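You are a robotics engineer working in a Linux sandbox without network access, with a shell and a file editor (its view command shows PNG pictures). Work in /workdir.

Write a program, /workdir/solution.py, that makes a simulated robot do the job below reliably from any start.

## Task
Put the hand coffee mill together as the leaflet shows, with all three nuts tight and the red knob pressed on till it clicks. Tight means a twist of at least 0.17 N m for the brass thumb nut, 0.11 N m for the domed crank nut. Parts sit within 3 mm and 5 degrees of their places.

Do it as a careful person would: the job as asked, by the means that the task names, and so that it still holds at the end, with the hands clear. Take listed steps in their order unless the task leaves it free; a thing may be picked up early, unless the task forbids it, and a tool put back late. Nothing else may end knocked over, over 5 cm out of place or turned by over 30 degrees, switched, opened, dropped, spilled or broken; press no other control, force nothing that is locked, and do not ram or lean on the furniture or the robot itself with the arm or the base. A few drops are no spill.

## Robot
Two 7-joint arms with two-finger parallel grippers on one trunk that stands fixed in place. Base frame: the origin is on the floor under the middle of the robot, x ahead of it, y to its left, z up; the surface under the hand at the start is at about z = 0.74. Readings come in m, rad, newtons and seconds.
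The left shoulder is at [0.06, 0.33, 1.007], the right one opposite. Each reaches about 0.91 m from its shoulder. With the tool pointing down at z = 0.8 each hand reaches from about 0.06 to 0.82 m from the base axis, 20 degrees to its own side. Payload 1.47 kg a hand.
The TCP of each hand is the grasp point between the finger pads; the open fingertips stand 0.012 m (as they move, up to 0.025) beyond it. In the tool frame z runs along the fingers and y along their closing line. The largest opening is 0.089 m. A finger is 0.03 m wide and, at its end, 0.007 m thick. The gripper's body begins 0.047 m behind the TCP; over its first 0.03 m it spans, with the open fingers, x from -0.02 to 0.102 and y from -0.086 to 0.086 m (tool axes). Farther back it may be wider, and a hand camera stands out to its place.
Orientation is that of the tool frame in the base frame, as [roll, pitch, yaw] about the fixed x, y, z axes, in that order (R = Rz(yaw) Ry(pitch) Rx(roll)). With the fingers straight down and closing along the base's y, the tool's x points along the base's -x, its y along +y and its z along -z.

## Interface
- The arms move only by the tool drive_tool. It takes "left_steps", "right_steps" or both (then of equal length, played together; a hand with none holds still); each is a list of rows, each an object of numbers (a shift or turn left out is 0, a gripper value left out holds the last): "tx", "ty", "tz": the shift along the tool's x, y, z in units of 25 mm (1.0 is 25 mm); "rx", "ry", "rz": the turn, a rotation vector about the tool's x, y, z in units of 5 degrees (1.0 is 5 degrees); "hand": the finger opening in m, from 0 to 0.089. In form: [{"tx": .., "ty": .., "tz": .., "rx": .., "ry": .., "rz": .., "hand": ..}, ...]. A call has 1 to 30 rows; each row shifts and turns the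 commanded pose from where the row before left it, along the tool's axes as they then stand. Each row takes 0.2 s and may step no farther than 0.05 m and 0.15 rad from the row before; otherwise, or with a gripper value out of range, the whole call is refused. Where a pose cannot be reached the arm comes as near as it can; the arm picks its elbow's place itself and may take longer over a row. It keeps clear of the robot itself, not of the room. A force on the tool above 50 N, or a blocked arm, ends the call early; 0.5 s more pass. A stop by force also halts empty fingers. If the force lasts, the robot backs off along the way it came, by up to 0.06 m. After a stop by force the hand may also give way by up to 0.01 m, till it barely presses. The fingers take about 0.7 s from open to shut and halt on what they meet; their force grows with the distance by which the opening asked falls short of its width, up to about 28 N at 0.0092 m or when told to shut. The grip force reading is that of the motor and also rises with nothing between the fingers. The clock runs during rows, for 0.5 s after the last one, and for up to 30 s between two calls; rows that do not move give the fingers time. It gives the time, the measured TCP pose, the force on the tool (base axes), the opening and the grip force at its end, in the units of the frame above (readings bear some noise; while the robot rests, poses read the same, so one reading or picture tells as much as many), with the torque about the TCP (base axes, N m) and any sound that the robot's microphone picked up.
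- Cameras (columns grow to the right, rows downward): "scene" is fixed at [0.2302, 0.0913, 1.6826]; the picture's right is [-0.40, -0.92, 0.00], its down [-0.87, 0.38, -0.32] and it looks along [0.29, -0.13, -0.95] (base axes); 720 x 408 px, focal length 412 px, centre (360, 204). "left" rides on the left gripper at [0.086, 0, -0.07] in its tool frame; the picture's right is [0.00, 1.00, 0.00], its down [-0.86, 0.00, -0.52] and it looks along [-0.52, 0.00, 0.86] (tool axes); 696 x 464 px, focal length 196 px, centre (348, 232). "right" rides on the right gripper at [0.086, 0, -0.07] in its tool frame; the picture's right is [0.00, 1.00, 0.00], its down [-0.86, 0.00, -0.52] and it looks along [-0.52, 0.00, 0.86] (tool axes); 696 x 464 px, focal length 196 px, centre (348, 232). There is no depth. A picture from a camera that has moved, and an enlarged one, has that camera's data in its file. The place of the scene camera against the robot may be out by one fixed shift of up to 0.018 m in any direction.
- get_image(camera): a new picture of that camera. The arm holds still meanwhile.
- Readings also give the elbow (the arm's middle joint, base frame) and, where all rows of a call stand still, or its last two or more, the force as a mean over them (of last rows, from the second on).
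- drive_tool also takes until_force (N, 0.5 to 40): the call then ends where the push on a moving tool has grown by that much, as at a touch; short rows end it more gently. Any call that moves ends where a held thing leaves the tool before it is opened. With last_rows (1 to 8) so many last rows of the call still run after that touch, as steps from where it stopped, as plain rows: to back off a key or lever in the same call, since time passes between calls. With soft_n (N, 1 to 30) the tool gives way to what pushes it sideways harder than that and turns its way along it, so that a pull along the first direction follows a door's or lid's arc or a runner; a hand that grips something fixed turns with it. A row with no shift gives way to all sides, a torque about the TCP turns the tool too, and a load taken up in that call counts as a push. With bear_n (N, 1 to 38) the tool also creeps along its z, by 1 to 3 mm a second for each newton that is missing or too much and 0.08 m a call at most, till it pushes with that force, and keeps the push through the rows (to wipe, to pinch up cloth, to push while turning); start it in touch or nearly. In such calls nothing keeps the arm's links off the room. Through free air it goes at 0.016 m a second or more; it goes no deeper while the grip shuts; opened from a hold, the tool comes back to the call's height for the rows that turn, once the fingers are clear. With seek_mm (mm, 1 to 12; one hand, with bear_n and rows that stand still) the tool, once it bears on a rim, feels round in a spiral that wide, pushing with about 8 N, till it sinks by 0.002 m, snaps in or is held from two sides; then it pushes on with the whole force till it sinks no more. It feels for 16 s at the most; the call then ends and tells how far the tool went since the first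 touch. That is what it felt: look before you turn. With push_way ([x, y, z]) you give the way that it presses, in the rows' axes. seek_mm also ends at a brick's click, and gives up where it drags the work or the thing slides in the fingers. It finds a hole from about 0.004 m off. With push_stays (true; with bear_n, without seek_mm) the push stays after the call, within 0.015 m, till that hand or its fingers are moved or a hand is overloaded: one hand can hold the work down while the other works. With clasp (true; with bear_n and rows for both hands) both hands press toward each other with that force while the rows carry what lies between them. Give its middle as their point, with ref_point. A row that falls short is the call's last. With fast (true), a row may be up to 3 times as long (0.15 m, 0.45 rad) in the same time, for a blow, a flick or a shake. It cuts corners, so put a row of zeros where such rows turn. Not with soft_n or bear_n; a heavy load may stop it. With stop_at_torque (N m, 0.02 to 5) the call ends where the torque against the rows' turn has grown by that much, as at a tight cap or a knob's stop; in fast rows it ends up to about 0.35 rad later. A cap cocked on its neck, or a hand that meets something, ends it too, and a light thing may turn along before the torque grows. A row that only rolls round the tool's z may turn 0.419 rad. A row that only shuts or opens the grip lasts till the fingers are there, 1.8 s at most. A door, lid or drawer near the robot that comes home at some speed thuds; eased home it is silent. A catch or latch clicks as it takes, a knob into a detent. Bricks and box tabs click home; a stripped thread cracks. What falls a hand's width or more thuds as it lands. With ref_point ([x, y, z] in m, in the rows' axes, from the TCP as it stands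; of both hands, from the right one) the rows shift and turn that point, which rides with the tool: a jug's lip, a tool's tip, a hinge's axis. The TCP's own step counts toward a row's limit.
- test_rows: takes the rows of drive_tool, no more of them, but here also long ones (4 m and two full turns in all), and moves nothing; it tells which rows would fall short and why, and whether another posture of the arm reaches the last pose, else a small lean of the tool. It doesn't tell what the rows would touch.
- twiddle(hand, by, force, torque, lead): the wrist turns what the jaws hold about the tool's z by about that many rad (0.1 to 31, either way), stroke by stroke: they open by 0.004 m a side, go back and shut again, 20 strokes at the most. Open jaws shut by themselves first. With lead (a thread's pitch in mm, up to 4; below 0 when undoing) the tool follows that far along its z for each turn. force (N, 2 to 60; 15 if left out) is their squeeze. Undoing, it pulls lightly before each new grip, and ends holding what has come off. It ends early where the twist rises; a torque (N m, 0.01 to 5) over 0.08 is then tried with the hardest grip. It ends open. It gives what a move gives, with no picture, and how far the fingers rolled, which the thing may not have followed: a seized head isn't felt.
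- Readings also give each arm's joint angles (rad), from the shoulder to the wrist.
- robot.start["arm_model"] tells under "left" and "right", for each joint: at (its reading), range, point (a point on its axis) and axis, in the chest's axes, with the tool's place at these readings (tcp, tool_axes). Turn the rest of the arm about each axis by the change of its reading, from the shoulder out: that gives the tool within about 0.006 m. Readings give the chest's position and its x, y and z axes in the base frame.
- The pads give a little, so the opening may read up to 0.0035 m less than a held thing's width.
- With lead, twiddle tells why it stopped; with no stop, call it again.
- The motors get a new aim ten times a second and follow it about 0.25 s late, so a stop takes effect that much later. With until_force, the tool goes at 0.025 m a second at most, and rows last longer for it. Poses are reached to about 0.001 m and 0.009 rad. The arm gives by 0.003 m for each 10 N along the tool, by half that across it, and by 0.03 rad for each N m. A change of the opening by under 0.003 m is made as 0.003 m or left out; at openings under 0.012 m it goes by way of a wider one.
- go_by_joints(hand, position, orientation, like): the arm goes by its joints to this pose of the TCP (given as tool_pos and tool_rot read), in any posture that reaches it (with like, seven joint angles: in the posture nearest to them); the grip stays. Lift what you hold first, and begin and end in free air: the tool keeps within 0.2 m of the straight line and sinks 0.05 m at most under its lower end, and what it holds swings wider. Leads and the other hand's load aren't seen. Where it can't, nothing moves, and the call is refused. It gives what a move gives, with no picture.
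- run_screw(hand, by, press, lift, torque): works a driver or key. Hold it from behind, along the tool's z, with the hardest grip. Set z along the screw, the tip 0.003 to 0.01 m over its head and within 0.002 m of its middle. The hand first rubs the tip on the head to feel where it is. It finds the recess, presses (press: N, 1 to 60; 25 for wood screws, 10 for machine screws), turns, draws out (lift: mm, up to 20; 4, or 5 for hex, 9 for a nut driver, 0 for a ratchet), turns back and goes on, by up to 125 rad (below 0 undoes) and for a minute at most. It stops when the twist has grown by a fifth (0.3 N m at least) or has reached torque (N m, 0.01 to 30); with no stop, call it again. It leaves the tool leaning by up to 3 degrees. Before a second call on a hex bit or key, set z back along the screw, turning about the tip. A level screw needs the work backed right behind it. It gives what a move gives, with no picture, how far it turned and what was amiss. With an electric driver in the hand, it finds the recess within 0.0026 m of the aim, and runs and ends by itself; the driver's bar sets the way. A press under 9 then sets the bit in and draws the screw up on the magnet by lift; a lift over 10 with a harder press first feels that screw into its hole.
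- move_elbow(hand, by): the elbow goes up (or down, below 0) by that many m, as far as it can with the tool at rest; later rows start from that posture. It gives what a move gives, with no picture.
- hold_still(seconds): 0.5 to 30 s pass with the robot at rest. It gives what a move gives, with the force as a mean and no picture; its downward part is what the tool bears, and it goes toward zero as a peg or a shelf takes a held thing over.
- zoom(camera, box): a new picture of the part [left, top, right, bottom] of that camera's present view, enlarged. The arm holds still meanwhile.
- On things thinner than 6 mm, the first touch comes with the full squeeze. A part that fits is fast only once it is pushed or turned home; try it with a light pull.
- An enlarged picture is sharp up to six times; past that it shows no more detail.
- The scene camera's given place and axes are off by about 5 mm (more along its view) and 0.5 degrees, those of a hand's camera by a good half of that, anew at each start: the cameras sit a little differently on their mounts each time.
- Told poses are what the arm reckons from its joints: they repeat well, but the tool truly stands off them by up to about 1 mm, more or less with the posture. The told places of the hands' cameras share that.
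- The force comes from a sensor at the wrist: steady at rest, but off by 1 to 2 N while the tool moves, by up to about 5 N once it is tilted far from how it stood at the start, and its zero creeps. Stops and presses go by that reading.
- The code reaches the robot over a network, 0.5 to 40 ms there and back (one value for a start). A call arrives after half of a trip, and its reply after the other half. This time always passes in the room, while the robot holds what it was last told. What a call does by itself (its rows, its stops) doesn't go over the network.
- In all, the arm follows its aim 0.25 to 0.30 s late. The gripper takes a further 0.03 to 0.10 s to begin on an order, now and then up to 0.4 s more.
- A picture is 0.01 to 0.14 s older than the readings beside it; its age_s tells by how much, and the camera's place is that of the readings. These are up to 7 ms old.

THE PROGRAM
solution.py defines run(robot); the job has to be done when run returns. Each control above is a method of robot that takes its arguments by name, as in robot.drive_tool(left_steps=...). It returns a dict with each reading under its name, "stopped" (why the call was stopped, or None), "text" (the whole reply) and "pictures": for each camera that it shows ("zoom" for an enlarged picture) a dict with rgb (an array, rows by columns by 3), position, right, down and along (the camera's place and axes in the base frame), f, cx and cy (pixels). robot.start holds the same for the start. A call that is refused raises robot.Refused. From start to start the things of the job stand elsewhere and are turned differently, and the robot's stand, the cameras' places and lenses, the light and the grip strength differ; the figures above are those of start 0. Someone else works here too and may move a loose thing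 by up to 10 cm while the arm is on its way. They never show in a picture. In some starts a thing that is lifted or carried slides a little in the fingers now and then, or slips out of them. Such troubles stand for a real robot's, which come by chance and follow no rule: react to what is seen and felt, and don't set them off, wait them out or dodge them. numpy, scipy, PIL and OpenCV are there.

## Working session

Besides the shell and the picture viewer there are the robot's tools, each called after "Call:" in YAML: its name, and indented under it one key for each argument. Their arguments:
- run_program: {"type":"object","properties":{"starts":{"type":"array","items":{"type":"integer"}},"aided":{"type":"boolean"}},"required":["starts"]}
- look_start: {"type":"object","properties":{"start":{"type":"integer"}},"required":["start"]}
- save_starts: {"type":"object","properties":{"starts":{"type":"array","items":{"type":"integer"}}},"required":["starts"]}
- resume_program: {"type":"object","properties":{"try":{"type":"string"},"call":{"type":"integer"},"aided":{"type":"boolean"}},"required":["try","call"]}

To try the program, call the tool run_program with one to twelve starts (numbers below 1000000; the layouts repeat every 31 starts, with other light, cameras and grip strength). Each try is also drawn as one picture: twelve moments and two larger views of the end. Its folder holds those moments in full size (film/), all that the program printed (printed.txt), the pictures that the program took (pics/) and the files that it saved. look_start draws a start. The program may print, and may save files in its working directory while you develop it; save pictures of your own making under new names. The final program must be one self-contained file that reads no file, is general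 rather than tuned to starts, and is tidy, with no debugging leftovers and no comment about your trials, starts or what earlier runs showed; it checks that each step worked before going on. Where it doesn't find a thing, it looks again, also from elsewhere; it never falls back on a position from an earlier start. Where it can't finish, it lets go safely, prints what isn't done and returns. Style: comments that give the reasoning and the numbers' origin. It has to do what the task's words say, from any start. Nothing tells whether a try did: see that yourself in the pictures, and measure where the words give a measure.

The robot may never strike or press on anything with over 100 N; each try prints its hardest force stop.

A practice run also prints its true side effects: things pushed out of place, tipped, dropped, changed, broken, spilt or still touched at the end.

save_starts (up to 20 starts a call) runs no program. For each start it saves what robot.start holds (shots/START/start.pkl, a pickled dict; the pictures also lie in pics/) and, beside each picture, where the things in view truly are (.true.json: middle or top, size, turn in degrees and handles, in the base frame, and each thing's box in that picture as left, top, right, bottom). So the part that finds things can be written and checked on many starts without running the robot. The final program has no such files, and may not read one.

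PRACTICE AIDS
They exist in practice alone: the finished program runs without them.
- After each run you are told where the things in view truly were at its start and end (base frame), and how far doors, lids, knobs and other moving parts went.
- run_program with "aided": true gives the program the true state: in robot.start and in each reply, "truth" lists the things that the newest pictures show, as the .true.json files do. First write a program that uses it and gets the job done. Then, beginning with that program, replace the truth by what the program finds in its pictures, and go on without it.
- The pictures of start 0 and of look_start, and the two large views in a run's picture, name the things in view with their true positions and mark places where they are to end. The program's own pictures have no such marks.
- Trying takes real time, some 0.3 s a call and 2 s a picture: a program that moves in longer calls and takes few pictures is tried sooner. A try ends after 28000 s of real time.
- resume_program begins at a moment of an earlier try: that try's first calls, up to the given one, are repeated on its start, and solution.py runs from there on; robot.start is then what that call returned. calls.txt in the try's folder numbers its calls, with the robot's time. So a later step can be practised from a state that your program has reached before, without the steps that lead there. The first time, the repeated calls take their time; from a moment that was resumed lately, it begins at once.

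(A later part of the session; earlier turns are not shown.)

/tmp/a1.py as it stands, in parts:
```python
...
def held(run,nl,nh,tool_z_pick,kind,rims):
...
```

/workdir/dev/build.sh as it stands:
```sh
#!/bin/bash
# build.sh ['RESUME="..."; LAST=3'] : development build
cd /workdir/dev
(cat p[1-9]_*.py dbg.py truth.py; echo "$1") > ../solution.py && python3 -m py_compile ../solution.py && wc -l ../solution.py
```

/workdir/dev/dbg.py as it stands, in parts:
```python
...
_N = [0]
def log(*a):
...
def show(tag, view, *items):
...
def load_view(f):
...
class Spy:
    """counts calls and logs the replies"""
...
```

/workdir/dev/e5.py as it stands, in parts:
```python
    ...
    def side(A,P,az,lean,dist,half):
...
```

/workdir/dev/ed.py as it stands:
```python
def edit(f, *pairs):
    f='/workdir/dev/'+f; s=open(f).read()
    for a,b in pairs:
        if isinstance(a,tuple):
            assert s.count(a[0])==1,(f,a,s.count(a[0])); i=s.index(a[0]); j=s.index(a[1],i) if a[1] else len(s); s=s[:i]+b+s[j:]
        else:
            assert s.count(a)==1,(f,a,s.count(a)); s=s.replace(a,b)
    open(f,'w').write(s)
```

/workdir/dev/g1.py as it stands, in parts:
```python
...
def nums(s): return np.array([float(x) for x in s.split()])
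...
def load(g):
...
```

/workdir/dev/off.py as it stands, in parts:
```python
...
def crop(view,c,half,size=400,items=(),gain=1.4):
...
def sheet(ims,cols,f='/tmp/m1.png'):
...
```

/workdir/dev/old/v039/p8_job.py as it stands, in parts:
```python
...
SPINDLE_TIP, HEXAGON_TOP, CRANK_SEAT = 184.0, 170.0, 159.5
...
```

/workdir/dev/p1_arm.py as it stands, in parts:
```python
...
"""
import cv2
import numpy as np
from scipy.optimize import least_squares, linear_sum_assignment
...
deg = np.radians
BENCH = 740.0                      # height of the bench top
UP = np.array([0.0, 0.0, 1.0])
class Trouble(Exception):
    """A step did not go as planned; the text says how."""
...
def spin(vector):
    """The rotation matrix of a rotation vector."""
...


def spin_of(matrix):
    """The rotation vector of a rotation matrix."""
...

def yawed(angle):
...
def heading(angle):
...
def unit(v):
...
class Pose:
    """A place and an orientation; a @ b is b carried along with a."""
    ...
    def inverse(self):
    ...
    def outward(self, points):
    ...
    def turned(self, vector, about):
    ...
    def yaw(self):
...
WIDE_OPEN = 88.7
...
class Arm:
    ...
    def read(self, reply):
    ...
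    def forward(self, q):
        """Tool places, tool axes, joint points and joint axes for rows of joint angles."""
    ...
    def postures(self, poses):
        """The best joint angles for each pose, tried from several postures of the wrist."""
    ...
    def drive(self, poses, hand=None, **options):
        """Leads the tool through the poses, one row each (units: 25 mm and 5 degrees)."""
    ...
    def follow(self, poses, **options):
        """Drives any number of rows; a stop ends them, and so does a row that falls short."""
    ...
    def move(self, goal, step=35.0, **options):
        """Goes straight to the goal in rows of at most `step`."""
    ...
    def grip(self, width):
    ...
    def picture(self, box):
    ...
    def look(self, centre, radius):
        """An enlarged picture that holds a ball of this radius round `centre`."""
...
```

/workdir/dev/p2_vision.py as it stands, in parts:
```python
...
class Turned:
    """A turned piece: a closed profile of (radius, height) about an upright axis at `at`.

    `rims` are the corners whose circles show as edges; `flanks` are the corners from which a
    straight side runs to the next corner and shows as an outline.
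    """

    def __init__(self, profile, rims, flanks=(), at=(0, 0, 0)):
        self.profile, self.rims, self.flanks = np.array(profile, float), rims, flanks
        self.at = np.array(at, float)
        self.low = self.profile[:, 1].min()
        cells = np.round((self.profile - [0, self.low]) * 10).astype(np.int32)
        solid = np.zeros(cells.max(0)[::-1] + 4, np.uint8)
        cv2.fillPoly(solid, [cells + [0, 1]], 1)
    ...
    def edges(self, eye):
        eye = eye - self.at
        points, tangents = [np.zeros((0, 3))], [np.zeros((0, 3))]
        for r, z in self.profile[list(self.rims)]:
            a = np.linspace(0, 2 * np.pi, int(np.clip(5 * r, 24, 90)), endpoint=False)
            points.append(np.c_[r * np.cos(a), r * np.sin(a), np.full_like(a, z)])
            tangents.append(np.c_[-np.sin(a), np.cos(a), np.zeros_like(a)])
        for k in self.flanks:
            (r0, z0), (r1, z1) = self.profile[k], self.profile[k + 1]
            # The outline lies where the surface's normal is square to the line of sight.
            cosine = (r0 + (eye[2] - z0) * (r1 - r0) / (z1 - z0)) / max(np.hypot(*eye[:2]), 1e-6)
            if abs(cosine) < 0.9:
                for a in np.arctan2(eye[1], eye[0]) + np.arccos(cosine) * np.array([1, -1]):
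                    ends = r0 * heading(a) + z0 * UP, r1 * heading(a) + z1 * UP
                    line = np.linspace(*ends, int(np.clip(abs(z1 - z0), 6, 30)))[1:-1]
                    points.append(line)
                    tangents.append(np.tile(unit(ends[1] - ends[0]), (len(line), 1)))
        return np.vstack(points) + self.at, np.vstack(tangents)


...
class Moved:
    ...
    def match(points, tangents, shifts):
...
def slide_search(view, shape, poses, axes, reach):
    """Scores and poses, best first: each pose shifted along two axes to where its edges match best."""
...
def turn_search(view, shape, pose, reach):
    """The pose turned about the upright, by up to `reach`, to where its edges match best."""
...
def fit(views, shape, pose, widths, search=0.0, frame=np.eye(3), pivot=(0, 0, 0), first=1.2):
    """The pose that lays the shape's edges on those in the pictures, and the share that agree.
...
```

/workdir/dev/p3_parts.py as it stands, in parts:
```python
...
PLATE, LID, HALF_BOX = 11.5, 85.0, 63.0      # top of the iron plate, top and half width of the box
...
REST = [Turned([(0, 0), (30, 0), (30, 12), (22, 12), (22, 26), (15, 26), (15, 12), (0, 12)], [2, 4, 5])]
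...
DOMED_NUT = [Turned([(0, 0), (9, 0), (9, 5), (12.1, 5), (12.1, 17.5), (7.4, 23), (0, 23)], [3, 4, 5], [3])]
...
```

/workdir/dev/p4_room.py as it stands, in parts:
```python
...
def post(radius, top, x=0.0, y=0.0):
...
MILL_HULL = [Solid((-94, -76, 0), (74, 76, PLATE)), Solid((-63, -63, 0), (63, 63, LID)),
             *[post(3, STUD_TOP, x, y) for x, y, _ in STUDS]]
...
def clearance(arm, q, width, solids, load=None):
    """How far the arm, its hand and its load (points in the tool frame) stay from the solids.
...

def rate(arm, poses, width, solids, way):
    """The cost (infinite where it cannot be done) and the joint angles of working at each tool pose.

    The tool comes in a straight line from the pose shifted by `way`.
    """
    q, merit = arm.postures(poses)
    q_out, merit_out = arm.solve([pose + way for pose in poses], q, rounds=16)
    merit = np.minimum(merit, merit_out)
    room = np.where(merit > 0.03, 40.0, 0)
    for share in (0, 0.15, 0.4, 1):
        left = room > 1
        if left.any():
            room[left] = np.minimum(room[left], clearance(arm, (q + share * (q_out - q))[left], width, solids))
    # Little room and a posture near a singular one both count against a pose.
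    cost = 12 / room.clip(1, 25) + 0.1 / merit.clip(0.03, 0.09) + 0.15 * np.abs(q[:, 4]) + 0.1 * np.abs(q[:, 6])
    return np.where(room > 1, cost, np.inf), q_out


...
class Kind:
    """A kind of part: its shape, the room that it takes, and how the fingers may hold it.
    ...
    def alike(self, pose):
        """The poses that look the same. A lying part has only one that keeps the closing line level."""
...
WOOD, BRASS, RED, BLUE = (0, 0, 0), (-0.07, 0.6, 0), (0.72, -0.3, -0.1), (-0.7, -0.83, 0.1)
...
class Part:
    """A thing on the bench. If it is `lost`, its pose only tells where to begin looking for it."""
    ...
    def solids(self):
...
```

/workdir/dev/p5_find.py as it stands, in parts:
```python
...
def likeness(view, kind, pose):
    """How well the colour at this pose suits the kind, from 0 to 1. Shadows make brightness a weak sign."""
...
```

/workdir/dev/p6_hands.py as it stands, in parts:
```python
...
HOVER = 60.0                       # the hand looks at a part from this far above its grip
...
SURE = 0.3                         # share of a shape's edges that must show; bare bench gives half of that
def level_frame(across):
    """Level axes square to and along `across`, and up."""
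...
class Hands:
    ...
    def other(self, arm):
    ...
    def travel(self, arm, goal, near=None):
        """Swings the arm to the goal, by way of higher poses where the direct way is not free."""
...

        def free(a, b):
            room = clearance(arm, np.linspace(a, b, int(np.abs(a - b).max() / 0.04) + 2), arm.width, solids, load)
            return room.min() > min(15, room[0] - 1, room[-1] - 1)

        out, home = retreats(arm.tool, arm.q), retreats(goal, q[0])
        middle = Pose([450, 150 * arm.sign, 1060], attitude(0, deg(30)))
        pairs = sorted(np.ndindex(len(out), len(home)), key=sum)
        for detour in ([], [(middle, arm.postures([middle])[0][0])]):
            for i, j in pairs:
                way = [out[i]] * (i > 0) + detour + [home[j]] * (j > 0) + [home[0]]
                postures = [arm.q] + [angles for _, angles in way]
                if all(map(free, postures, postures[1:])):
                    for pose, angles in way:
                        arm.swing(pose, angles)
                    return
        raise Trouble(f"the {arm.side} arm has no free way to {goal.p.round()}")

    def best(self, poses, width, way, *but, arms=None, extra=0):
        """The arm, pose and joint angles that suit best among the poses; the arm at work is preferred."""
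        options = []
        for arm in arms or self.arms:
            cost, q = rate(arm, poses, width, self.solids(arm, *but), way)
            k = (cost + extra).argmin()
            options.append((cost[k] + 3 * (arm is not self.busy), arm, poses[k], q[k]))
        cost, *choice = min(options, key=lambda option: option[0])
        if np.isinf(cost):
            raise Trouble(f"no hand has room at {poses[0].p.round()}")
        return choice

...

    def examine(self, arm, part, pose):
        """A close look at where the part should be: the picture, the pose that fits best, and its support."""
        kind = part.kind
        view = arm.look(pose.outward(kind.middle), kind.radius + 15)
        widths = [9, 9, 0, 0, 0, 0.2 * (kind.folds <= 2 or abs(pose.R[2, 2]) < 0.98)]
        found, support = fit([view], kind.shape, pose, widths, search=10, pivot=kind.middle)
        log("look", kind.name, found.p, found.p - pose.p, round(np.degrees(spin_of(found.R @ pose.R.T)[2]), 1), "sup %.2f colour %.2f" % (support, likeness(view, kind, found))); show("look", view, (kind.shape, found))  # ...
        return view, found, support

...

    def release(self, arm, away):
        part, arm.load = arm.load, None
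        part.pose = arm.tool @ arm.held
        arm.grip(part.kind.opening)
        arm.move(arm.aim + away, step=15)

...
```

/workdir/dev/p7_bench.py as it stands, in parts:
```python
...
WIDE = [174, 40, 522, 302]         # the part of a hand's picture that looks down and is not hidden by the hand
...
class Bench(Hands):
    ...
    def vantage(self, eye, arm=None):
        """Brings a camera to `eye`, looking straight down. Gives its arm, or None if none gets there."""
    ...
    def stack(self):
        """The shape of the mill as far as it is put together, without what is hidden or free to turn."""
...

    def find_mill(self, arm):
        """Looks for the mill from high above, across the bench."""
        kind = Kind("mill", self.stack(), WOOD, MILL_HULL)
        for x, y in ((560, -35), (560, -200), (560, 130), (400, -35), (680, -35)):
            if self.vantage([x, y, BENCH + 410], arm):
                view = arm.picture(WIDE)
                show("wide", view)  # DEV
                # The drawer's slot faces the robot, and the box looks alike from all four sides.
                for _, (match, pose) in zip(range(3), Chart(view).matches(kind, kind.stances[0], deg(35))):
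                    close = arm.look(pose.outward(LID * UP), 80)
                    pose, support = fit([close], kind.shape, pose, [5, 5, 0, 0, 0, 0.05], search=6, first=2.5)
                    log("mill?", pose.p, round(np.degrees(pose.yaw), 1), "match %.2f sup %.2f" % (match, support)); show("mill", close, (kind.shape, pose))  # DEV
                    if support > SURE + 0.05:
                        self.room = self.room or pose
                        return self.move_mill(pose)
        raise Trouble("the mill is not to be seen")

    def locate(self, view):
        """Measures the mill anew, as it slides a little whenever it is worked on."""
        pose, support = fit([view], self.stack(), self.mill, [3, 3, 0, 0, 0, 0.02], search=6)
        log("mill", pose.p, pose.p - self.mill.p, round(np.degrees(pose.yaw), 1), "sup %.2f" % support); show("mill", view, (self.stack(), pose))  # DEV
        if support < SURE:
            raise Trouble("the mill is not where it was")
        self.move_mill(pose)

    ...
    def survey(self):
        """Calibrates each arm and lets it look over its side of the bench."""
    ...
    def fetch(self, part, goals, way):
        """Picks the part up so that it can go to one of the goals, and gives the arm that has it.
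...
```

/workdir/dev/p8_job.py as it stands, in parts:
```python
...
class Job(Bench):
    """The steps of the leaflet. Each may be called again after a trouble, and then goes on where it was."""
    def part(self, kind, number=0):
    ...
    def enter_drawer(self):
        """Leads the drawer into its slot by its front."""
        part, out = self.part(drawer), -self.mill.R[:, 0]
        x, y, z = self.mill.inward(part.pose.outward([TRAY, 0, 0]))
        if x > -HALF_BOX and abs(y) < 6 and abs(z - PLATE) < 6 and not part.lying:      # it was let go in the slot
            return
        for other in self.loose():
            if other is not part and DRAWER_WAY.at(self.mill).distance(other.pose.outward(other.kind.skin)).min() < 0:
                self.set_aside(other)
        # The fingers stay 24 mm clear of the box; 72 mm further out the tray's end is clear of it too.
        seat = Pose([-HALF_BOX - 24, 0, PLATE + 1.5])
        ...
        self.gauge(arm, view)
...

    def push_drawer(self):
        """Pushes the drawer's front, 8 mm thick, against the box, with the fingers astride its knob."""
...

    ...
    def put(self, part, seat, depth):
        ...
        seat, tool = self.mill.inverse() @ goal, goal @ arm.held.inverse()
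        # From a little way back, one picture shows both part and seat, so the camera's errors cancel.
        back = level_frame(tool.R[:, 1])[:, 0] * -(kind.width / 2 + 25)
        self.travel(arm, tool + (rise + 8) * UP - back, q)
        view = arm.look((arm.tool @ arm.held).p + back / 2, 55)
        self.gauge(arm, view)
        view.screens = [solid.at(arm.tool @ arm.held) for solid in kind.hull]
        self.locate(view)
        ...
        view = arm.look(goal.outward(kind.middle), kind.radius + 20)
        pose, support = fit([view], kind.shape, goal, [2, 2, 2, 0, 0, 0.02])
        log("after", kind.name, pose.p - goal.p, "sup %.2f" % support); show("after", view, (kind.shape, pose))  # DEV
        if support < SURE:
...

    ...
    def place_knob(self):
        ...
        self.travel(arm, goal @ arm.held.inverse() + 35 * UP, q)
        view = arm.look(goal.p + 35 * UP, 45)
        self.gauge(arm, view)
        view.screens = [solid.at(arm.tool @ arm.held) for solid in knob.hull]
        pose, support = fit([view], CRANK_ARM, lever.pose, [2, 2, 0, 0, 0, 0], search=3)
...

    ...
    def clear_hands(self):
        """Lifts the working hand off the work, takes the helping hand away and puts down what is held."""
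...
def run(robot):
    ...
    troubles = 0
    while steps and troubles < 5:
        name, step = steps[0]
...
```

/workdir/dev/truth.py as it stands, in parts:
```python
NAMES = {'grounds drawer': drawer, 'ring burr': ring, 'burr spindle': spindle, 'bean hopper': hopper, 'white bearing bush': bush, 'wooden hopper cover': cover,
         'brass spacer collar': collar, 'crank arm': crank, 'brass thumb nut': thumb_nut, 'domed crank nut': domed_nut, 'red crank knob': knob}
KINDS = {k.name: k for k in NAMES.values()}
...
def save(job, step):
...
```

```bash
cd /workdir/dev && cat > g3.py <<'EOF'
exec(open('/workdir/dev/g1.py').read().split("if __name__")[0])
def looks(run):
    for d in sorted(glob.glob(f'/workdir/runs/{run}_start*')):
        pics=sorted(glob.glob(d+'/ov/*_look.pkl')); k=0; T={}
        for l in open(d+'/log.txt'):
            m=re.match(r'\s+T (.*?) \[(.*?)\] (\S+)',l)
            if m: T[m[1]]=(nums(m[2]),float(m[3]))
            m=re.match(r'look (.*?) \[(.*?)\] \[(.*?)\] (\S+) sup (\S+)',l)
            if m:
                kind=KINDS[m[1]]; name=[n for n,v in NAMES.items() if v is kind][0]
                yield dict(f=pics[k],kind=kind,d=nums(m[3]),sup=float(m[5]),truth=T.get(name),start=d[-2:]); k+=1
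if __name__=='__main__':
    ims=[]
    for g in looks('041'):
        k=g['kind']
        if k is drawer or (k is spindle and np.abs(g['d']).max()>4):
            v,(p,)=load_view(g['f']); p0=p-g['d']
            out=[]
            for reach in (10,35):
                q,s=fit([v],k.shape,p0,[9,9,0,0,0,0.2*(k.folds<=2)],search=reach,pivot=k.middle,first=max(1.2,reach/16)); out+=[(q.p-p0.p)[:2].round(1),'%.2f'%s]
            print(g['start'],g['f'][-12:],k.name,g['d'][:2],g['sup'],'new',*out,'T',(g['truth'][0]-q.outward([32.5*(k is drawer),0,0]))[:2].round(1))
            if np.abs(g['d']).max()>4 or len(ims)<2: ims.append(crop(v,q.outward(k.middle),k.radius+10,400,[(k.shape,q)]))
    sheet(ims,4)
EOF
python3 g3.py
```

```text
31 015_look.pkl drawer [ 2.32 -0.38] 0.38 new [ 0.2 -0.2] 0.76 [ 0.2 -0.2] 0.75 T [-2.4  0.2]
31 016_look.pkl drawer [ 0.33 -0.64] 0.35 new [-2.2  0.1] 0.84 [-2.2  0.1] 0.84 T [-2.3  0.2]
32 018_look.pkl drawer [1.28 1.2 ] 0.37 new [-0.4 -0.4] 0.82 [-0.4 -0.4] 0.82 T [-1.7 -0.8]
32 019_look.pkl drawer [ 0.03 -0.29] 0.32 new [-1.7 -1.5] 0.81 [-1.7 -1.5] 0.80 T [-1.7 -0.9]
32 025_look.pkl drawer [-0.39  0.08] 0.63 new [ 1.1 -1.2] 0.84 [ 1.1 -1.2] 0.84 T [ 0.9 -0.7]
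32 026_look.pkl drawer [ 1.16 -1.  ] 0.31 new [ 1.4 -1.3] 0.72 [ 1.4 -1.3] 0.73 T [ 0.9 -0.7]
33 018_look.pkl drawer [-0.01  3.4 ] 0.41 new [-0.9  1.4] 0.75 [-0.9  1.4] 0.74 T [-1.2 -1.4]
33 019_look.pkl drawer [0.29 0.8 ] 0.49 new [-0.9 -2.2] 0.69 [-0.9 -2.1] 0.64 T [-1.2 -1.3]
36 018_look.pkl drawer [-10.26  -2.51] 0.3 new [-6.9 -3.4] 0.50 [-29.2  -3.8] 0.80 T [-2.  -0.2]
36 019_look.pkl drawer [-10.26   0.12] 0.34 new [-5.5 -1.1] 0.63 [-18.9  -1.3] 0.81 T [-2.  -0.3]
36 025_look.pkl drawer [ 8.02 -0.02] 0.67 new [8.2 0.1] 0.50 [8.2 0.1] 0.50 T [-18.9   0.2]
36 026_look.pkl drawer [-1.48 -0.2 ] 0.53 new [3.7 0.2] 0.49 [3.8 0.1] 0.43 T [-22.5   0.1]
36 032_look.pkl drawer [ 1.53 -0.33] 0.47 new [-0.5 -0.5] 0.41 [-0.5 -0.4] 0.45 T [-1.2  0.1]
36 033_look.pkl drawer [-0.04  0.34] 0.46 new [1.2 0.7] 0.49 [-0.1  0.2] 0.31 T [-3.1 -0.4]
38 018_look.pkl drawer [ 0.55 -0.35] 0.49 new [-1.3 -0.3] 0.75 [-1.1 -0.4] 0.70 T [-0.9 -0.3]
38 019_look.pkl drawer [ 1.6  -0.62] 0.42 new [-1.4 -0. ] 0.81 [-1.3 -0. ] 0.83 T [-1.2 -0.3]
40 021_look.pkl drawer [-1.16 -0.38] 0.57 new [ 1.  -0.9] 0.88 [-0.2 -0.4] 0.75 T [ 1.  -0.9]
40 022_look.pkl drawer [ 2.74 -0.47] 0.57 new [ 2.5 -0.6] 0.86 [ 1.9 -0.4] 0.76 T [-0.  -0.5]
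40 024_look.pkl drawer [2.5  0.12] 0.55 new [ 0.4 -0. ] 0.81 [ 0.4 -0.1] 0.81 T [-1.7 -0.5]
40 025_look.pkl drawer [0.57 0.11] 0.36 new [-2.1  0.3] 0.84 [-2.1  0.3] 0.84 T [-1.7 -0.9]
40 036_look.pkl spindle [ 8.57 -9.68] 0.36 new [ 8.6 -9.7] 0.36 [ 1.  -0.5] 0.50 T [-1.   1.1]
40 037_look.pkl spindle [-7.95  8.74] 0.45 new [-7.9  8.7] 0.45 [-7.9  8.7] 0.45 T [-0.7  1.5]
41 021_look.pkl drawer [-1.79 -2.29] 0.46 new [-1.9 -0.2] 0.68 [-1.9 -0.2] 0.68 T [-0.1  0.6]
41 022_look.pkl drawer [ 0.01 -1.08] 0.28 new [-0.1  1.7] 0.65 [-0.1  0.7] 0.59 T [-0.1  1.9]
46 018_look.pkl drawer [-2.74 -0.75] 0.63 new [-2.7 -2.3] 0.59 [-2.7 -2.3] 0.60 T [ 1.3 -1.9]
46 019_look.pkl drawer [0.15 0.68] 0.56 new [ 0.3 -1.5] 0.60 [ 0.3 -1.5] 0.60 T [ 1.1 -1.8]
```

View /tmp/m1.png

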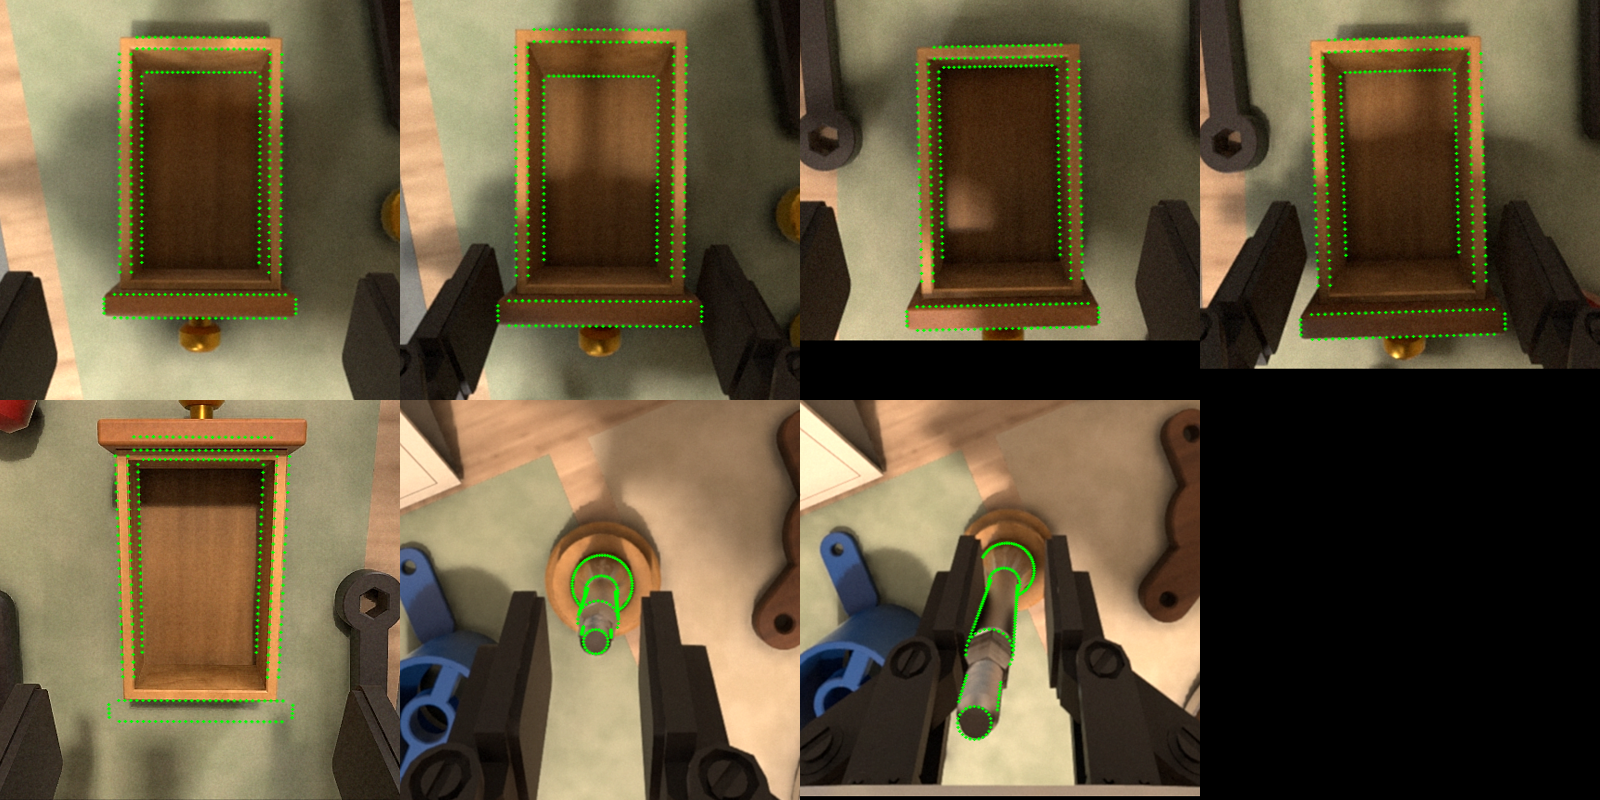

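```bash
cd /workdir/dev && cat > /tmp/e3.py <<'EOF'
from ed import edit
edit('p2_vision.py',
('''    `rims` are the corners whose circles show as edges; `flanks` are the corners from which a
    straight side runs to the next corner and shows as an outline.
''','''    `rims` are the corners whose circles show well from above; `flanks` are the corners from which a
    straight side runs to the next corner and shows as an outline. From the side or below, all count.
'''),
('''        eye = eye - self.at
        points, tangents = [np.zeros((0, 3))], [np.zeros((0, 3))]
        for r, z in self.profile[list(self.rims)]:
''','''        eye, rims, flanks = eye - self.at, list(self.rims), self.flanks
        if unit(eye - self.low * UP)[2] < 0.55:
            rims = np.flatnonzero(self.profile[:, 0] > 0)
            flanks = np.flatnonzero((np.diff(self.profile[:, 1]) > 2) & (self.profile[1:, 0] > 0))
        points, tangents = [np.zeros((0, 3))], [np.zeros((0, 3))]
        for r, z in self.profile[rims]:
'''),
("for k in self.flanks:", "for k in flanks:"))
edit('p4_room.py',
('''def rate(arm, poses, width, solids, way):''','''def rate(arm, poses, width, solids, way, least=1.0):'''),
('''    The tool comes in a straight line from the pose shifted by `way`.
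''','''    The tool comes in a straight line from the pose shifted by `way`, and needs `least` room all along.
'''),
("room = np.where(merit > 0.03, 40.0, 0)", "room = np.where(merit > 0.03, 40.0, -np.inf)"),
("left = room > 1\n", "left = room > least\n"),
("cost = 12 / room.clip(1, 25) + 0.1", "cost = 12 / room.clip(1, 25) - 3 * room.clip(-9, 0) + 0.1"),
("np.where(room > 1, cost, np.inf)", "np.where(room > least, cost, np.inf)"))
edit('p6_hands.py',
('''        def free(a, b):
            room = clearance(arm, np.linspace(a, b, int(np.abs(a - b).max() / 0.04) + 2), arm.width, solids, load)
            return room.min() > min(15, room[0] - 1, room[-1] - 1)
''','''        def free(a, b, margin):
            room = clearance(arm, np.linspace(a, b, int(np.abs(a - b).max() / 0.04) + 2), arm.width, solids, load)
            return room.min() > min(margin, room[0] - 1, room[-1] - 1)
'''),
('''        for detour in ([], [(middle, arm.postures([middle])[0][0])]):
''','''        for margin, detour in product((15, 3), ([], [(middle, arm.postures([middle])[0][0])])):
'''),
("if all(map(free, postures, postures[1:])):", "if all(free(a, b, margin) for a, b in zip(postures, postures[1:])):"),
("cost, q = rate(arm, poses, width, self.solids(arm, *but), way)", "cost, q = rate(arm, poses, width, self.solids(arm, *but), way, least)"),
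("def best(self, poses, width, way, *but, arms=None, extra=0):", "def best(self, poses, width, way, *but, arms=None, extra=0, least=1.0):"),
(("    def examine(self", "    def release(self"), '''    def examine(self, arm, part, pose, reaches):
        """A close look at where the part should be: the picture, the pose that fits best, and its support."""
        kind, middle = part.kind, pose.outward(part.kind.middle)
        view, long = arm.look(middle, kind.radius + 15), kind.folds == 1 or abs(pose.R[2, 2]) < 0.98
        widths = [9, 9, 0, 0, 0, 0.2 * (long or kind.folds == 2)]
        fits = [fit([view], kind.shape, start, widths, search=reach, pivot=kind.middle)
                for start in [pose, pose.turned(np.pi * UP, middle)][:1 + long] for reach in reaches]
        # A farther place, or swapped ends, are believed only if they explain the picture clearly better.
        found, support = max(fits, key=lambda result: result[1] + 0.07 * (result is fits[0]))
        log("look", kind.name, found.p, found.p - pose.p, round(np.degrees(spin_of(found.R @ pose.R.T)[2]), 1), "sup %.2f colour %.2f" % (support, likeness(view, kind, found)), np.array([s for _, s in fits])); show("look", view, (kind.shape, found))  # DEV
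        return view, found, support

    def pick(self, part, arm, hold, planned, q):
        """Looks at the part from close by, takes it and lifts it."""
        kind = part.kind
        self.travel(arm, planned @ hold + HOVER * UP, q)
        arm.grip(kind.opening)
        view, pose, support = self.examine(arm, part, planned, (5, 11, 25))
        part.lost = support < SURE + 0.05 or likeness(view, kind, pose) < 0.1
        if part.lost:
            raise Trouble(f"the {kind.name} is not where it was")
        if kind is thumb_nut and not part.lying and fit([view], DOMED_NUT, pose, [2, 2, 0, 0, 0, 0], search=2)[1] > support + 0.05:
            twin = next(other for other in self.parts if other.kind is domed_nut)
            part.pose, part.lost, twin.pose, twin.lost = twin.pose, twin.lost, pose, False      # from afar the two look alike
            raise Trouble("this is the domed nut, not a thumb nut")
        part.pose = pose
        if np.abs(pose.outward(kind.skin) - planned.outward(kind.skin)).max() > 12:      # the hold has to be planned anew
            raise Trouble(f"the {kind.name} has moved")
        part.lost = True                   # until the fingers have it
        arm.move(pose @ hold + (HOVER - 10) * UP)
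        arm.move(pose @ hold, step=5, until_force=6)
        if arm.tool.p[2] > (pose @ hold).p[2] + 2:
            raise Trouble(f"the fingers met something above the {kind.name}")
        _, again, support = self.examine(arm, part, pose, (4, 10))
        if support < 0.7 * SURE or np.linalg.norm(again.p - pose.p) > 5:      # the fingers hide some of it now
            raise Trouble(f"the {kind.name} is not between the fingers")
        arm.grip(0)
        if not -4.5 < arm.width - kind.width < 2.5:
            arm.grip(kind.opening)
            raise Trouble(f"the fingers did not close on the {kind.name}")
        part.lost, arm.load, arm.held = False, part, arm.tool.inverse() @ pose
        arm.held.p[1] -= arm.held.outward(np.array([*kind.spot, kind.floor + 6]))[1]      # the fingers centre it
        on_spindle = np.linalg.norm((pose.p - self.mill.p)[:2]) < 15
        arm.move(arm.aim + max(HOVER, on_spindle * (BENCH + SPINDLE_TIP + 10 - pose.p[2])) * UP, step=12)
        self.gauge(arm)
        return arm

    def gauge(self, arm):
        """Measures how the load sits in the fingers; between the pads it may have slid, tipped or rolled."""
        kind, guess, frame = arm.load.kind, arm.tool @ arm.held, level_frame(arm.tool.R[:, 1])
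        view = arm.look(guess.outward(kind.middle), kind.radius + 12)
        pivot, rolls = np.array([*kind.spot, kind.floor + 6]), (0, -0.04, 0.04, -0.08, 0.08)[:5 if kind.folds <= 2 else 1]
        tipped = [guess.turned(frame @ [0, tip, roll], guess.outward(pivot)) for tip in (0, -0.08, 0.08, -0.17, 0.17) for roll in rolls]
        slid = [pose for _, pose in slide_search(view, kind.shape, tipped, frame.T[[0, 2]], 8)[:3]]
        # Only a long part shows a slight tip; a short one that has not slid is taken to hang as it stood.
        tips = [0.035 if kind in (drawer, spindle) else 0] + [0.035] * len(slid)
        fits = [fit([view], kind.shape, pose, [2, 0.4, 1.2, 0, tip, 0.04 * (kind.folds <= 2)], frame=frame, pivot=pivot)
                for pose, tip in zip([guess] + slid, tips)]
        # A slide is believed only if it explains the picture clearly better.
        pose, support = max(fits, key=lambda result: result[1] + 0.1 * (result is fits[0]))
        log("gauge", kind.name, (pose.p - guess.p) @ frame, spin_of(pose.R @ guess.R.T) @ frame * 1000, "sup", np.array([s for _, s in fits]), "SLID" * (pose is not fits[0][0])); show("held", view, (kind.shape, pose))  # DEV
        if support < SURE:
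            raise Trouble(f"the {kind.name} sits badly in the fingers")
        arm.held = arm.tool.inverse() @ pose

    def choose(self, arm, goals, way):
        """The goal that suits best for the load as it is held, and the joint angles before it.

        The hold was planned with room to spare; by now it may take up a little of the hand's margins.
        """
        tools = [goal @ arm.held.inverse() for goal in goals]
        _, tool, q = self.best(tools, arm.load.kind.opening, way, arm.load, arms=[arm], least=-2)
        return tool @ arm.held, q

    def insert(self, arm, goal, way, slack=2.0):
        """Feels the load along `way` backward into the goal, till it is within `slack` of it.

        Where it catches on a rim, it is lifted off and tried a little to each side. Pushes stay
        light, since the mill slides on the bench at about 5 N.
        """
        tool, out, across = goal @ arm.held.inverse(), unit(way), np.linalg.svd(way[None])[2][1:]
        sides = [r * heading(a)[:2] @ across for r, n in ((0, 2), (0.9, 6), (1.9, 8)) for a in np.arange(n) * 2 * np.pi / n]
        least, k = np.inf, 0
        while k < len(sides):
            beside, height = tool + sides[k], (arm.aim.p - tool.p) @ out
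            if k:
                arm.drive([arm.aim + 5 * out, beside + (height + 5) * out, beside + (height + 2.5) * out])
                height += 2.5
            # The joints stop up to 1 mm short of their aim, and keep that lag while they go on the same way.
            lag = (arm.aim.p - (arm.tool @ arm.held).p + arm.aim.R @ arm.held.p) @ across.T @ across
            arm.follow([beside + lag + h * out for h in np.arange(height - 0.5, -6, -2)], until_force=5 if k else 3)
            short = (arm.tool.p - tool.p) @ out
            log("insert", arm.load.kind.name, k, sides[k], "short %.1f" % short, arm.force - arm.idle_force, "lag", lag, "off", ((arm.tool @ arm.held).p - goal.p) @ across.T @ across)  # DEV
            if short < slack:
                return
            if short < least - 1.5:        # it has got further: feel on round this place
                tool, least, k = beside, short, 0
            k += 1
        arm.move(tool + way, step=4, until_force=8)
        raise Trouble(f"the {arm.load.kind.name} does not go in")

'''))
edit('p1_arm.py', ("import cv2\n", "from itertools import product\n\nimport cv2\n"))
edit('p7_bench.py',
('''        kind = Kind("mill", self.stack(), WOOD, MILL_HULL)
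''','''        kind = Kind("mill", self.stack(), WOOD, MILL_HULL, tilts=(0,))
'''),
('''                    pose, support = fit([close], kind.shape, pose, [5, 5, 0, 0, 0, 0.05], search=6, first=2.5)
''','''                    pose, support = self.fit_mill(close, pose)
'''),
('''    def find_mill(self, arm):''', '''    def fit_mill(self, view, pose):
        """The mill's pose near this one, and its support. Its round parts tell the place, but not the yaw."""
        shape = self.stack()
        slid = slide_search(view, shape, [pose], np.eye(3)[:2], 7)[0][1]
        return max((fit([view], shape, start, [3, 3, 0, 0, 0, 0.02], search=2)
                    for start in (slid, turn_search(view, shape, slid, deg(8)))), key=lambda result: result[1])

    def find_mill(self, arm):'''),
("pose, support = fit([view], self.stack(), self.mill, [3, 3, 0, 0, 0, 0.02], search=6)", "pose, support = self.fit_mill(view, self.mill)"))
edit('p8_job.py',
(("        # The fingers stay 24 mm clear", "    def push_drawer"), '''        # The fingers stay 24 mm clear of the box; 74 mm further out the tray's end is clear of it too.
        # The slot leaves 1.5 mm in height, and the touch on the plate tips the tray's end up a little.
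        seat = Pose([-HALF_BOX - 24, 0, PLATE + 1.5], spin([0, 0.012, 0]))
        arm = self.fetch(part, [self.mill @ seat], 74 * out + 5 * UP)
        self.travel(arm, self.mill @ seat @ arm.held.inverse() + 74 * out + 90 * UP)
        self.gauge(arm)
        self.locate(arm.look(self.mill.outward([-60, 0, 90]), 95))
        before = self.mill @ seat @ arm.held.inverse() + 74 * out
        arm.move(before + 70 * UP)
        arm.move(before + 8 * UP, step=5, until_force=4)
        arm.move(before - 12 * UP, step=1.2, until_force=2)       # the plate tells the height
        rise = arm.tool.p[2] - before.p[2] + 0.5
        log("plate", rise, arm.force - arm.idle_force)  # DEV
        if not arm.stopped or abs(rise) > 8:
            raise Trouble("the drawer did not come down on the plate")
        arm.drive([before + rise * UP, before + rise * UP - 3 * out])
        self.insert(arm, self.mill @ seat + rise * UP, 74 * out, slack=32)
        arm.move(arm.aim - 4 * UP, step=1, until_force=2)
        self.release(arm, 45 * out)

'''),
('''        view = arm.look((arm.tool @ arm.held).p + back / 2, 55)
        self.gauge(arm, view)
''','''        self.gauge(arm)
        view = arm.look((arm.tool @ arm.held).p + back / 2, 55)
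'''),
("# From a little way back, one picture shows both part and seat, so the camera's errors cancel.", "# From a little way back, the camera sees both part and seat, so its errors cancel."),
('''        pose, support = fit([view], kind.shape, goal, [2, 2, 2, 0, 0, 0.02])
''','''        # The crank may turn with the spindle, and droops on it.
        pose, support = fit([view], kind.shape, turn_search(view, kind.shape, goal, 0.3) if kind is crank else goal,
                            [2, 2, 2, 0, 0.04 * (kind is crank), 0.02], frame=goal.R)
'''),
('''        view = arm.look(goal.p + 35 * UP, 45)
        self.gauge(arm, view)
''','''        self.gauge(arm)
        view = arm.look(goal.p + 35 * UP, 45)
'''),
("while steps and troubles < 5:", "while steps and troubles < 7:"))
EOF
PYTHONPATH=. python3 /tmp/e3.py && ./build.sh && grep -n "slipped\|left the tool\|leaves" -B6 ../runs/041_start31/log.txt ../runs/041_start41/log.txt ../runs/041_start46/log.txt | sed -E 's/ +/ /g; s/\[ /[/g; s/ \]/]/g; s/.*start//' | cut -c1-200 | head -50
```

```text
1988 ../solution.py
31/log.txt-597- #409 t795.7 r drive 1 p[460.4 165.6 830.] F[0.7, -0.3, -0.3] M[0.04, 0.06, 0.05] w41.6
31/log.txt-598-look collar [465.23 169.89 740.] [-0.63 0.35 -0.] 0.0 sup 0.73 colour 0.78
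31/log.txt-599- #411 t796.5 r drive 1 p[460.4 168.1 820.7] F[0.1, -0.2, -0.5] M[0.03, 0.0, 0.04] w41.6
31/log.txt-600- #412 t799.1 r drive 10 {'until_force': 6} p[459.6 167.6 770.7] F[-0.2, -0.7, -0.4] M[0.1, -0.05, 0.06] w41.6
31/log.txt-601-look collar [465.48 169.81 740.] [0.26 -0.08 -0.] 0.0 sup 0.66 colour 0.80
31/log.txt-602- #414 t800.4 r drive 1 p[459.6 167.4 770.8] F[-0.3, -0.5, -0.5] M[0.06, -0.07, 0.04] w30.7
31/log.txt:603: #415 t801.9 r drive 5 p[459.8 168. 830.9] F[-0.1, -0.2, -0.5] M[0.04, -0.06, 0.03] w0.0 stopped in row 5 (right hand): the held thing left the tool; the commanded pose is now the measu
31/log.txt:604:TROUBLE put the collar on the collar slipped out of the fingers
--
41/log.txt-114- T grounds drawer [719. 184. 819.] 176.0 [65. 111. 39.]
41/log.txt-115-gauge drawer [-0.48 0.11 2.4] [-1.37 0.22 7.92] sup [0.56 0.66 0.62 0.53] SLID
41/log.txt-116- #81 t175.7 l drive 5 p[690.6 227.2 941.6] F[0.0, 0.5, -0.6] M[-0.07, 0.04, 0.0] w64.8
41/log.txt-117- T grounds drawer [687. 189. 929.] 176.0 [65. 111. 39.]
41/log.txt-118- #82 t180.7 l drive 22 p[539.9 22.8 924.] F[-0.3, 0.0, -0.7] M[0.01, 0.0, 0.0] w64.8
41/log.txt-119- T grounds drawer [578. 24. 910.] -89.0 [65. 111. 39.]
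41/log.txt:120: #83 t181.9 l drive 4 p[548.4 18.4 875.3] F[-0.5, -0.3, 0.6] M[0.04, 0.01, 0.0] w0.0 heard: thud stopped in row 4 (left hand): the held thing left the tool; the commanded pose is now th
41/log.txt-121- T grounds drawer [582. 0. 766.] -62.0 [65. 111. 39.]
41/log.txt:122:TROUBLE lead the drawer into its slot the drawer slipped out of the fingers
--
46/log.txt-240- #147 t271.0 r drive 1 p[633.7 -116.9 853.7] F[-0.6, 0.1, -0.2] M[-0.02, -0.07, -0.05] w69.1
46/log.txt-241-look hopper [629.02 -108.62 740.] [-1.79 1.13 0.] -0.2 sup 0.83 colour 0.60
46/log.txt-242- #149 t271.9 r drive 1 p[632.3 -115.4 843.5] F[-0.4, -0.1, -0.1] M[-0.01, -0.04, -0.04] w69.1
46/log.txt-243- #150 t274.4 r drive 10 {'until_force': 6} p[632.2 -115.3 793.7] F[-0.6, 0.1, -0.1] M[-0.04, -0.06, -0.04] w69.1
46/log.txt-244-look hopper [629.09 -108.77 740.] [0.08 -0.14 0.] 0.4 sup 0.72 colour 0.68
46/log.txt-245- #152 t276.3 r drive 1 p[632.4 -115.4 794.1] F[-0.8, 0.1, 0.0] M[-0.01, -0.05, -0.04] w60.2
46/log.txt:246: #153 t278.1 r drive 5 p[631.7 -115.8 853.3] F[-0.6, 0.1, -0.4] M[-0.01, -0.04, -0.05] w0.0 stopped in row 5 (right hand): the held thing left the tool; the commanded pose is now the me
46/log.txt:247:TROUBLE put the hopper on the hopper slipped out of the fingers
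```

```bash
cd /workdir/dev && python3 - <<'EOF'
from ed import edit
edit('p6_hands.py', ("lag = (arm.aim.p - (arm.tool @ arm.held).p + arm.aim.R @ arm.held.p) @ across.T @ across", "lag = ((arm.aim @ arm.held).p - (arm.tool @ arm.held).p) @ across.T @ across"))
EOF
cat > x6.py <<'EOF'
def run(robot):
    """drop experiment: every part is let go on its way, and pictured where it lands"""
    spy = Spy(robot); job = Job(spy); job.survey(); save(job, 1)
    rng = np.random.default_rng(int(abs(robot.start['left_tool_pos'][0]) * 1e6 + abs(job.mill.p[0]) * 100) % 100000)
    seats = {drawer: Pose([-161, 0, 60]), ring: Pose([0, 0, 73]), spindle: Pose([0, 0, 56]), hopper: Pose([0, 0, 85], yawed(deg(-45))),
             thumb_nut: Pose([-49, 49, 96]), bush: Pose([0, 0, 126]), cover: Pose([0, 0, 135]), collar: Pose([0, 0, 149]),
             crank: Pose([0, 0, 160], yawed(deg(-70))), domed_nut: Pose([0, 0, 179]), knob: Pose([0, -80, 170])}
    names = {v: k for k, v in NAMES.items()}
    for kind, seat in seats.items():
        part = job.part(kind)
        try:
            goals = kind.alike(job.mill @ seat)
            plan = job.plan(part, goals, 50 * UP)
            if not plan: continue
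            arm = job.pick(part, *plan)
            if rng.random() < 0.25:
                arm.load = None; arm.drive([arm.aim + 10 * UP], hand=kind.opening + 6)
            else:
                goal, q = job.choose(arm, goals, 50 * UP)
                end = goal @ arm.held.inverse() + 60 * UP
                high = arm.aim + max(0, min(end.p[2] - arm.aim.p[2], rng.uniform(60, 160))) * UP
                arm.move(high)
                p, R, _, _ = arm.forward(np.linspace(arm.q, q[0] if np.ndim(q) > 1 else q, 60))
                room = clearance(arm, np.linspace(arm.q, q, 60), arm.width, job.solids(arm, part), arm.held.outward(kind.skin))
                n = int(rng.uniform(8, 50)); n = min([n] + [i - 5 for i in np.flatnonzero(room < 15) if i > 6])
                path = list(map(Pose, p[1:n + 4], R[1:n + 4]))
                arm.follow(path[:-4])
                arm.load = None
                arm.drive(path[-4:], hand=kind.opening + 8)
            at = (arm.tool @ arm.held).outward(kind.middle); part.lost = True
            arm.read(spy.hold_still(seconds=3))
            eye = np.array([min(at[0], job.room.p[0] + 40), at[1], BENCH + 330])
            arm = job.vantage(eye) or job.vantage(eye + [-40, 0, 70]); arm.grip(WIDE_OPEN)
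            ts = [t for t in spy.last.get('truth') or [] if t['name'] == names[kind]]
            others = [o.middle for o in job.parts if o is not part and o.kind is kind]
            ts = [t for t in ts if all(np.linalg.norm(np.array(t['centre'][:2]) * 1000 - o[:2]) > 8 for o in others)]
            if not ts: log('DROP', kind.name, 'from', at, 'unseen'); continue
            t = ts[0]; c = np.array(t['centre']) * 1000
            log('DROP', kind.name, 'from', at, 'to', c, t['yaw'], np.array(t['size']) * 1000, 'pic', _N[0] + 1)
            show('wide', arm.picture(WIDE))
            r = np.linalg.norm(t['size'][:2]) * 500
            job.parts.append(Part(Kind('rest', REST, WOOD, [post(r, t['size'][2] * 1000)]), Pose(c - t['size'][2] * 500 * UP)))
            point = c + rng.normal(0, 3, 3); n = 0
            sides = sorted((150 * heading(deg(a)) for a in (180, 125, 235, 90, 270)), key=lambda side: side @ (job.mill.p - point))
            for side in [0] + sides:
                arm = job.vantage(point + side + 240 * UP) or job.vantage(point + side + 320 * UP)
                if arm: show('drop', arm.look(point, kind.radius + 30), (kind.shape, Pose(point))); n += 1
                if n == 3: break
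        except (Trouble, robot.Refused) as e:
            log('TROUBLE', kind.name, e)
            try: job.clear_hands()
            except (Trouble, robot.Refused) as e: log('TROUBLE', e); break
EOF
./build.sh "$(cat x6.py)"
```

```text
2039 ../solution.py
```

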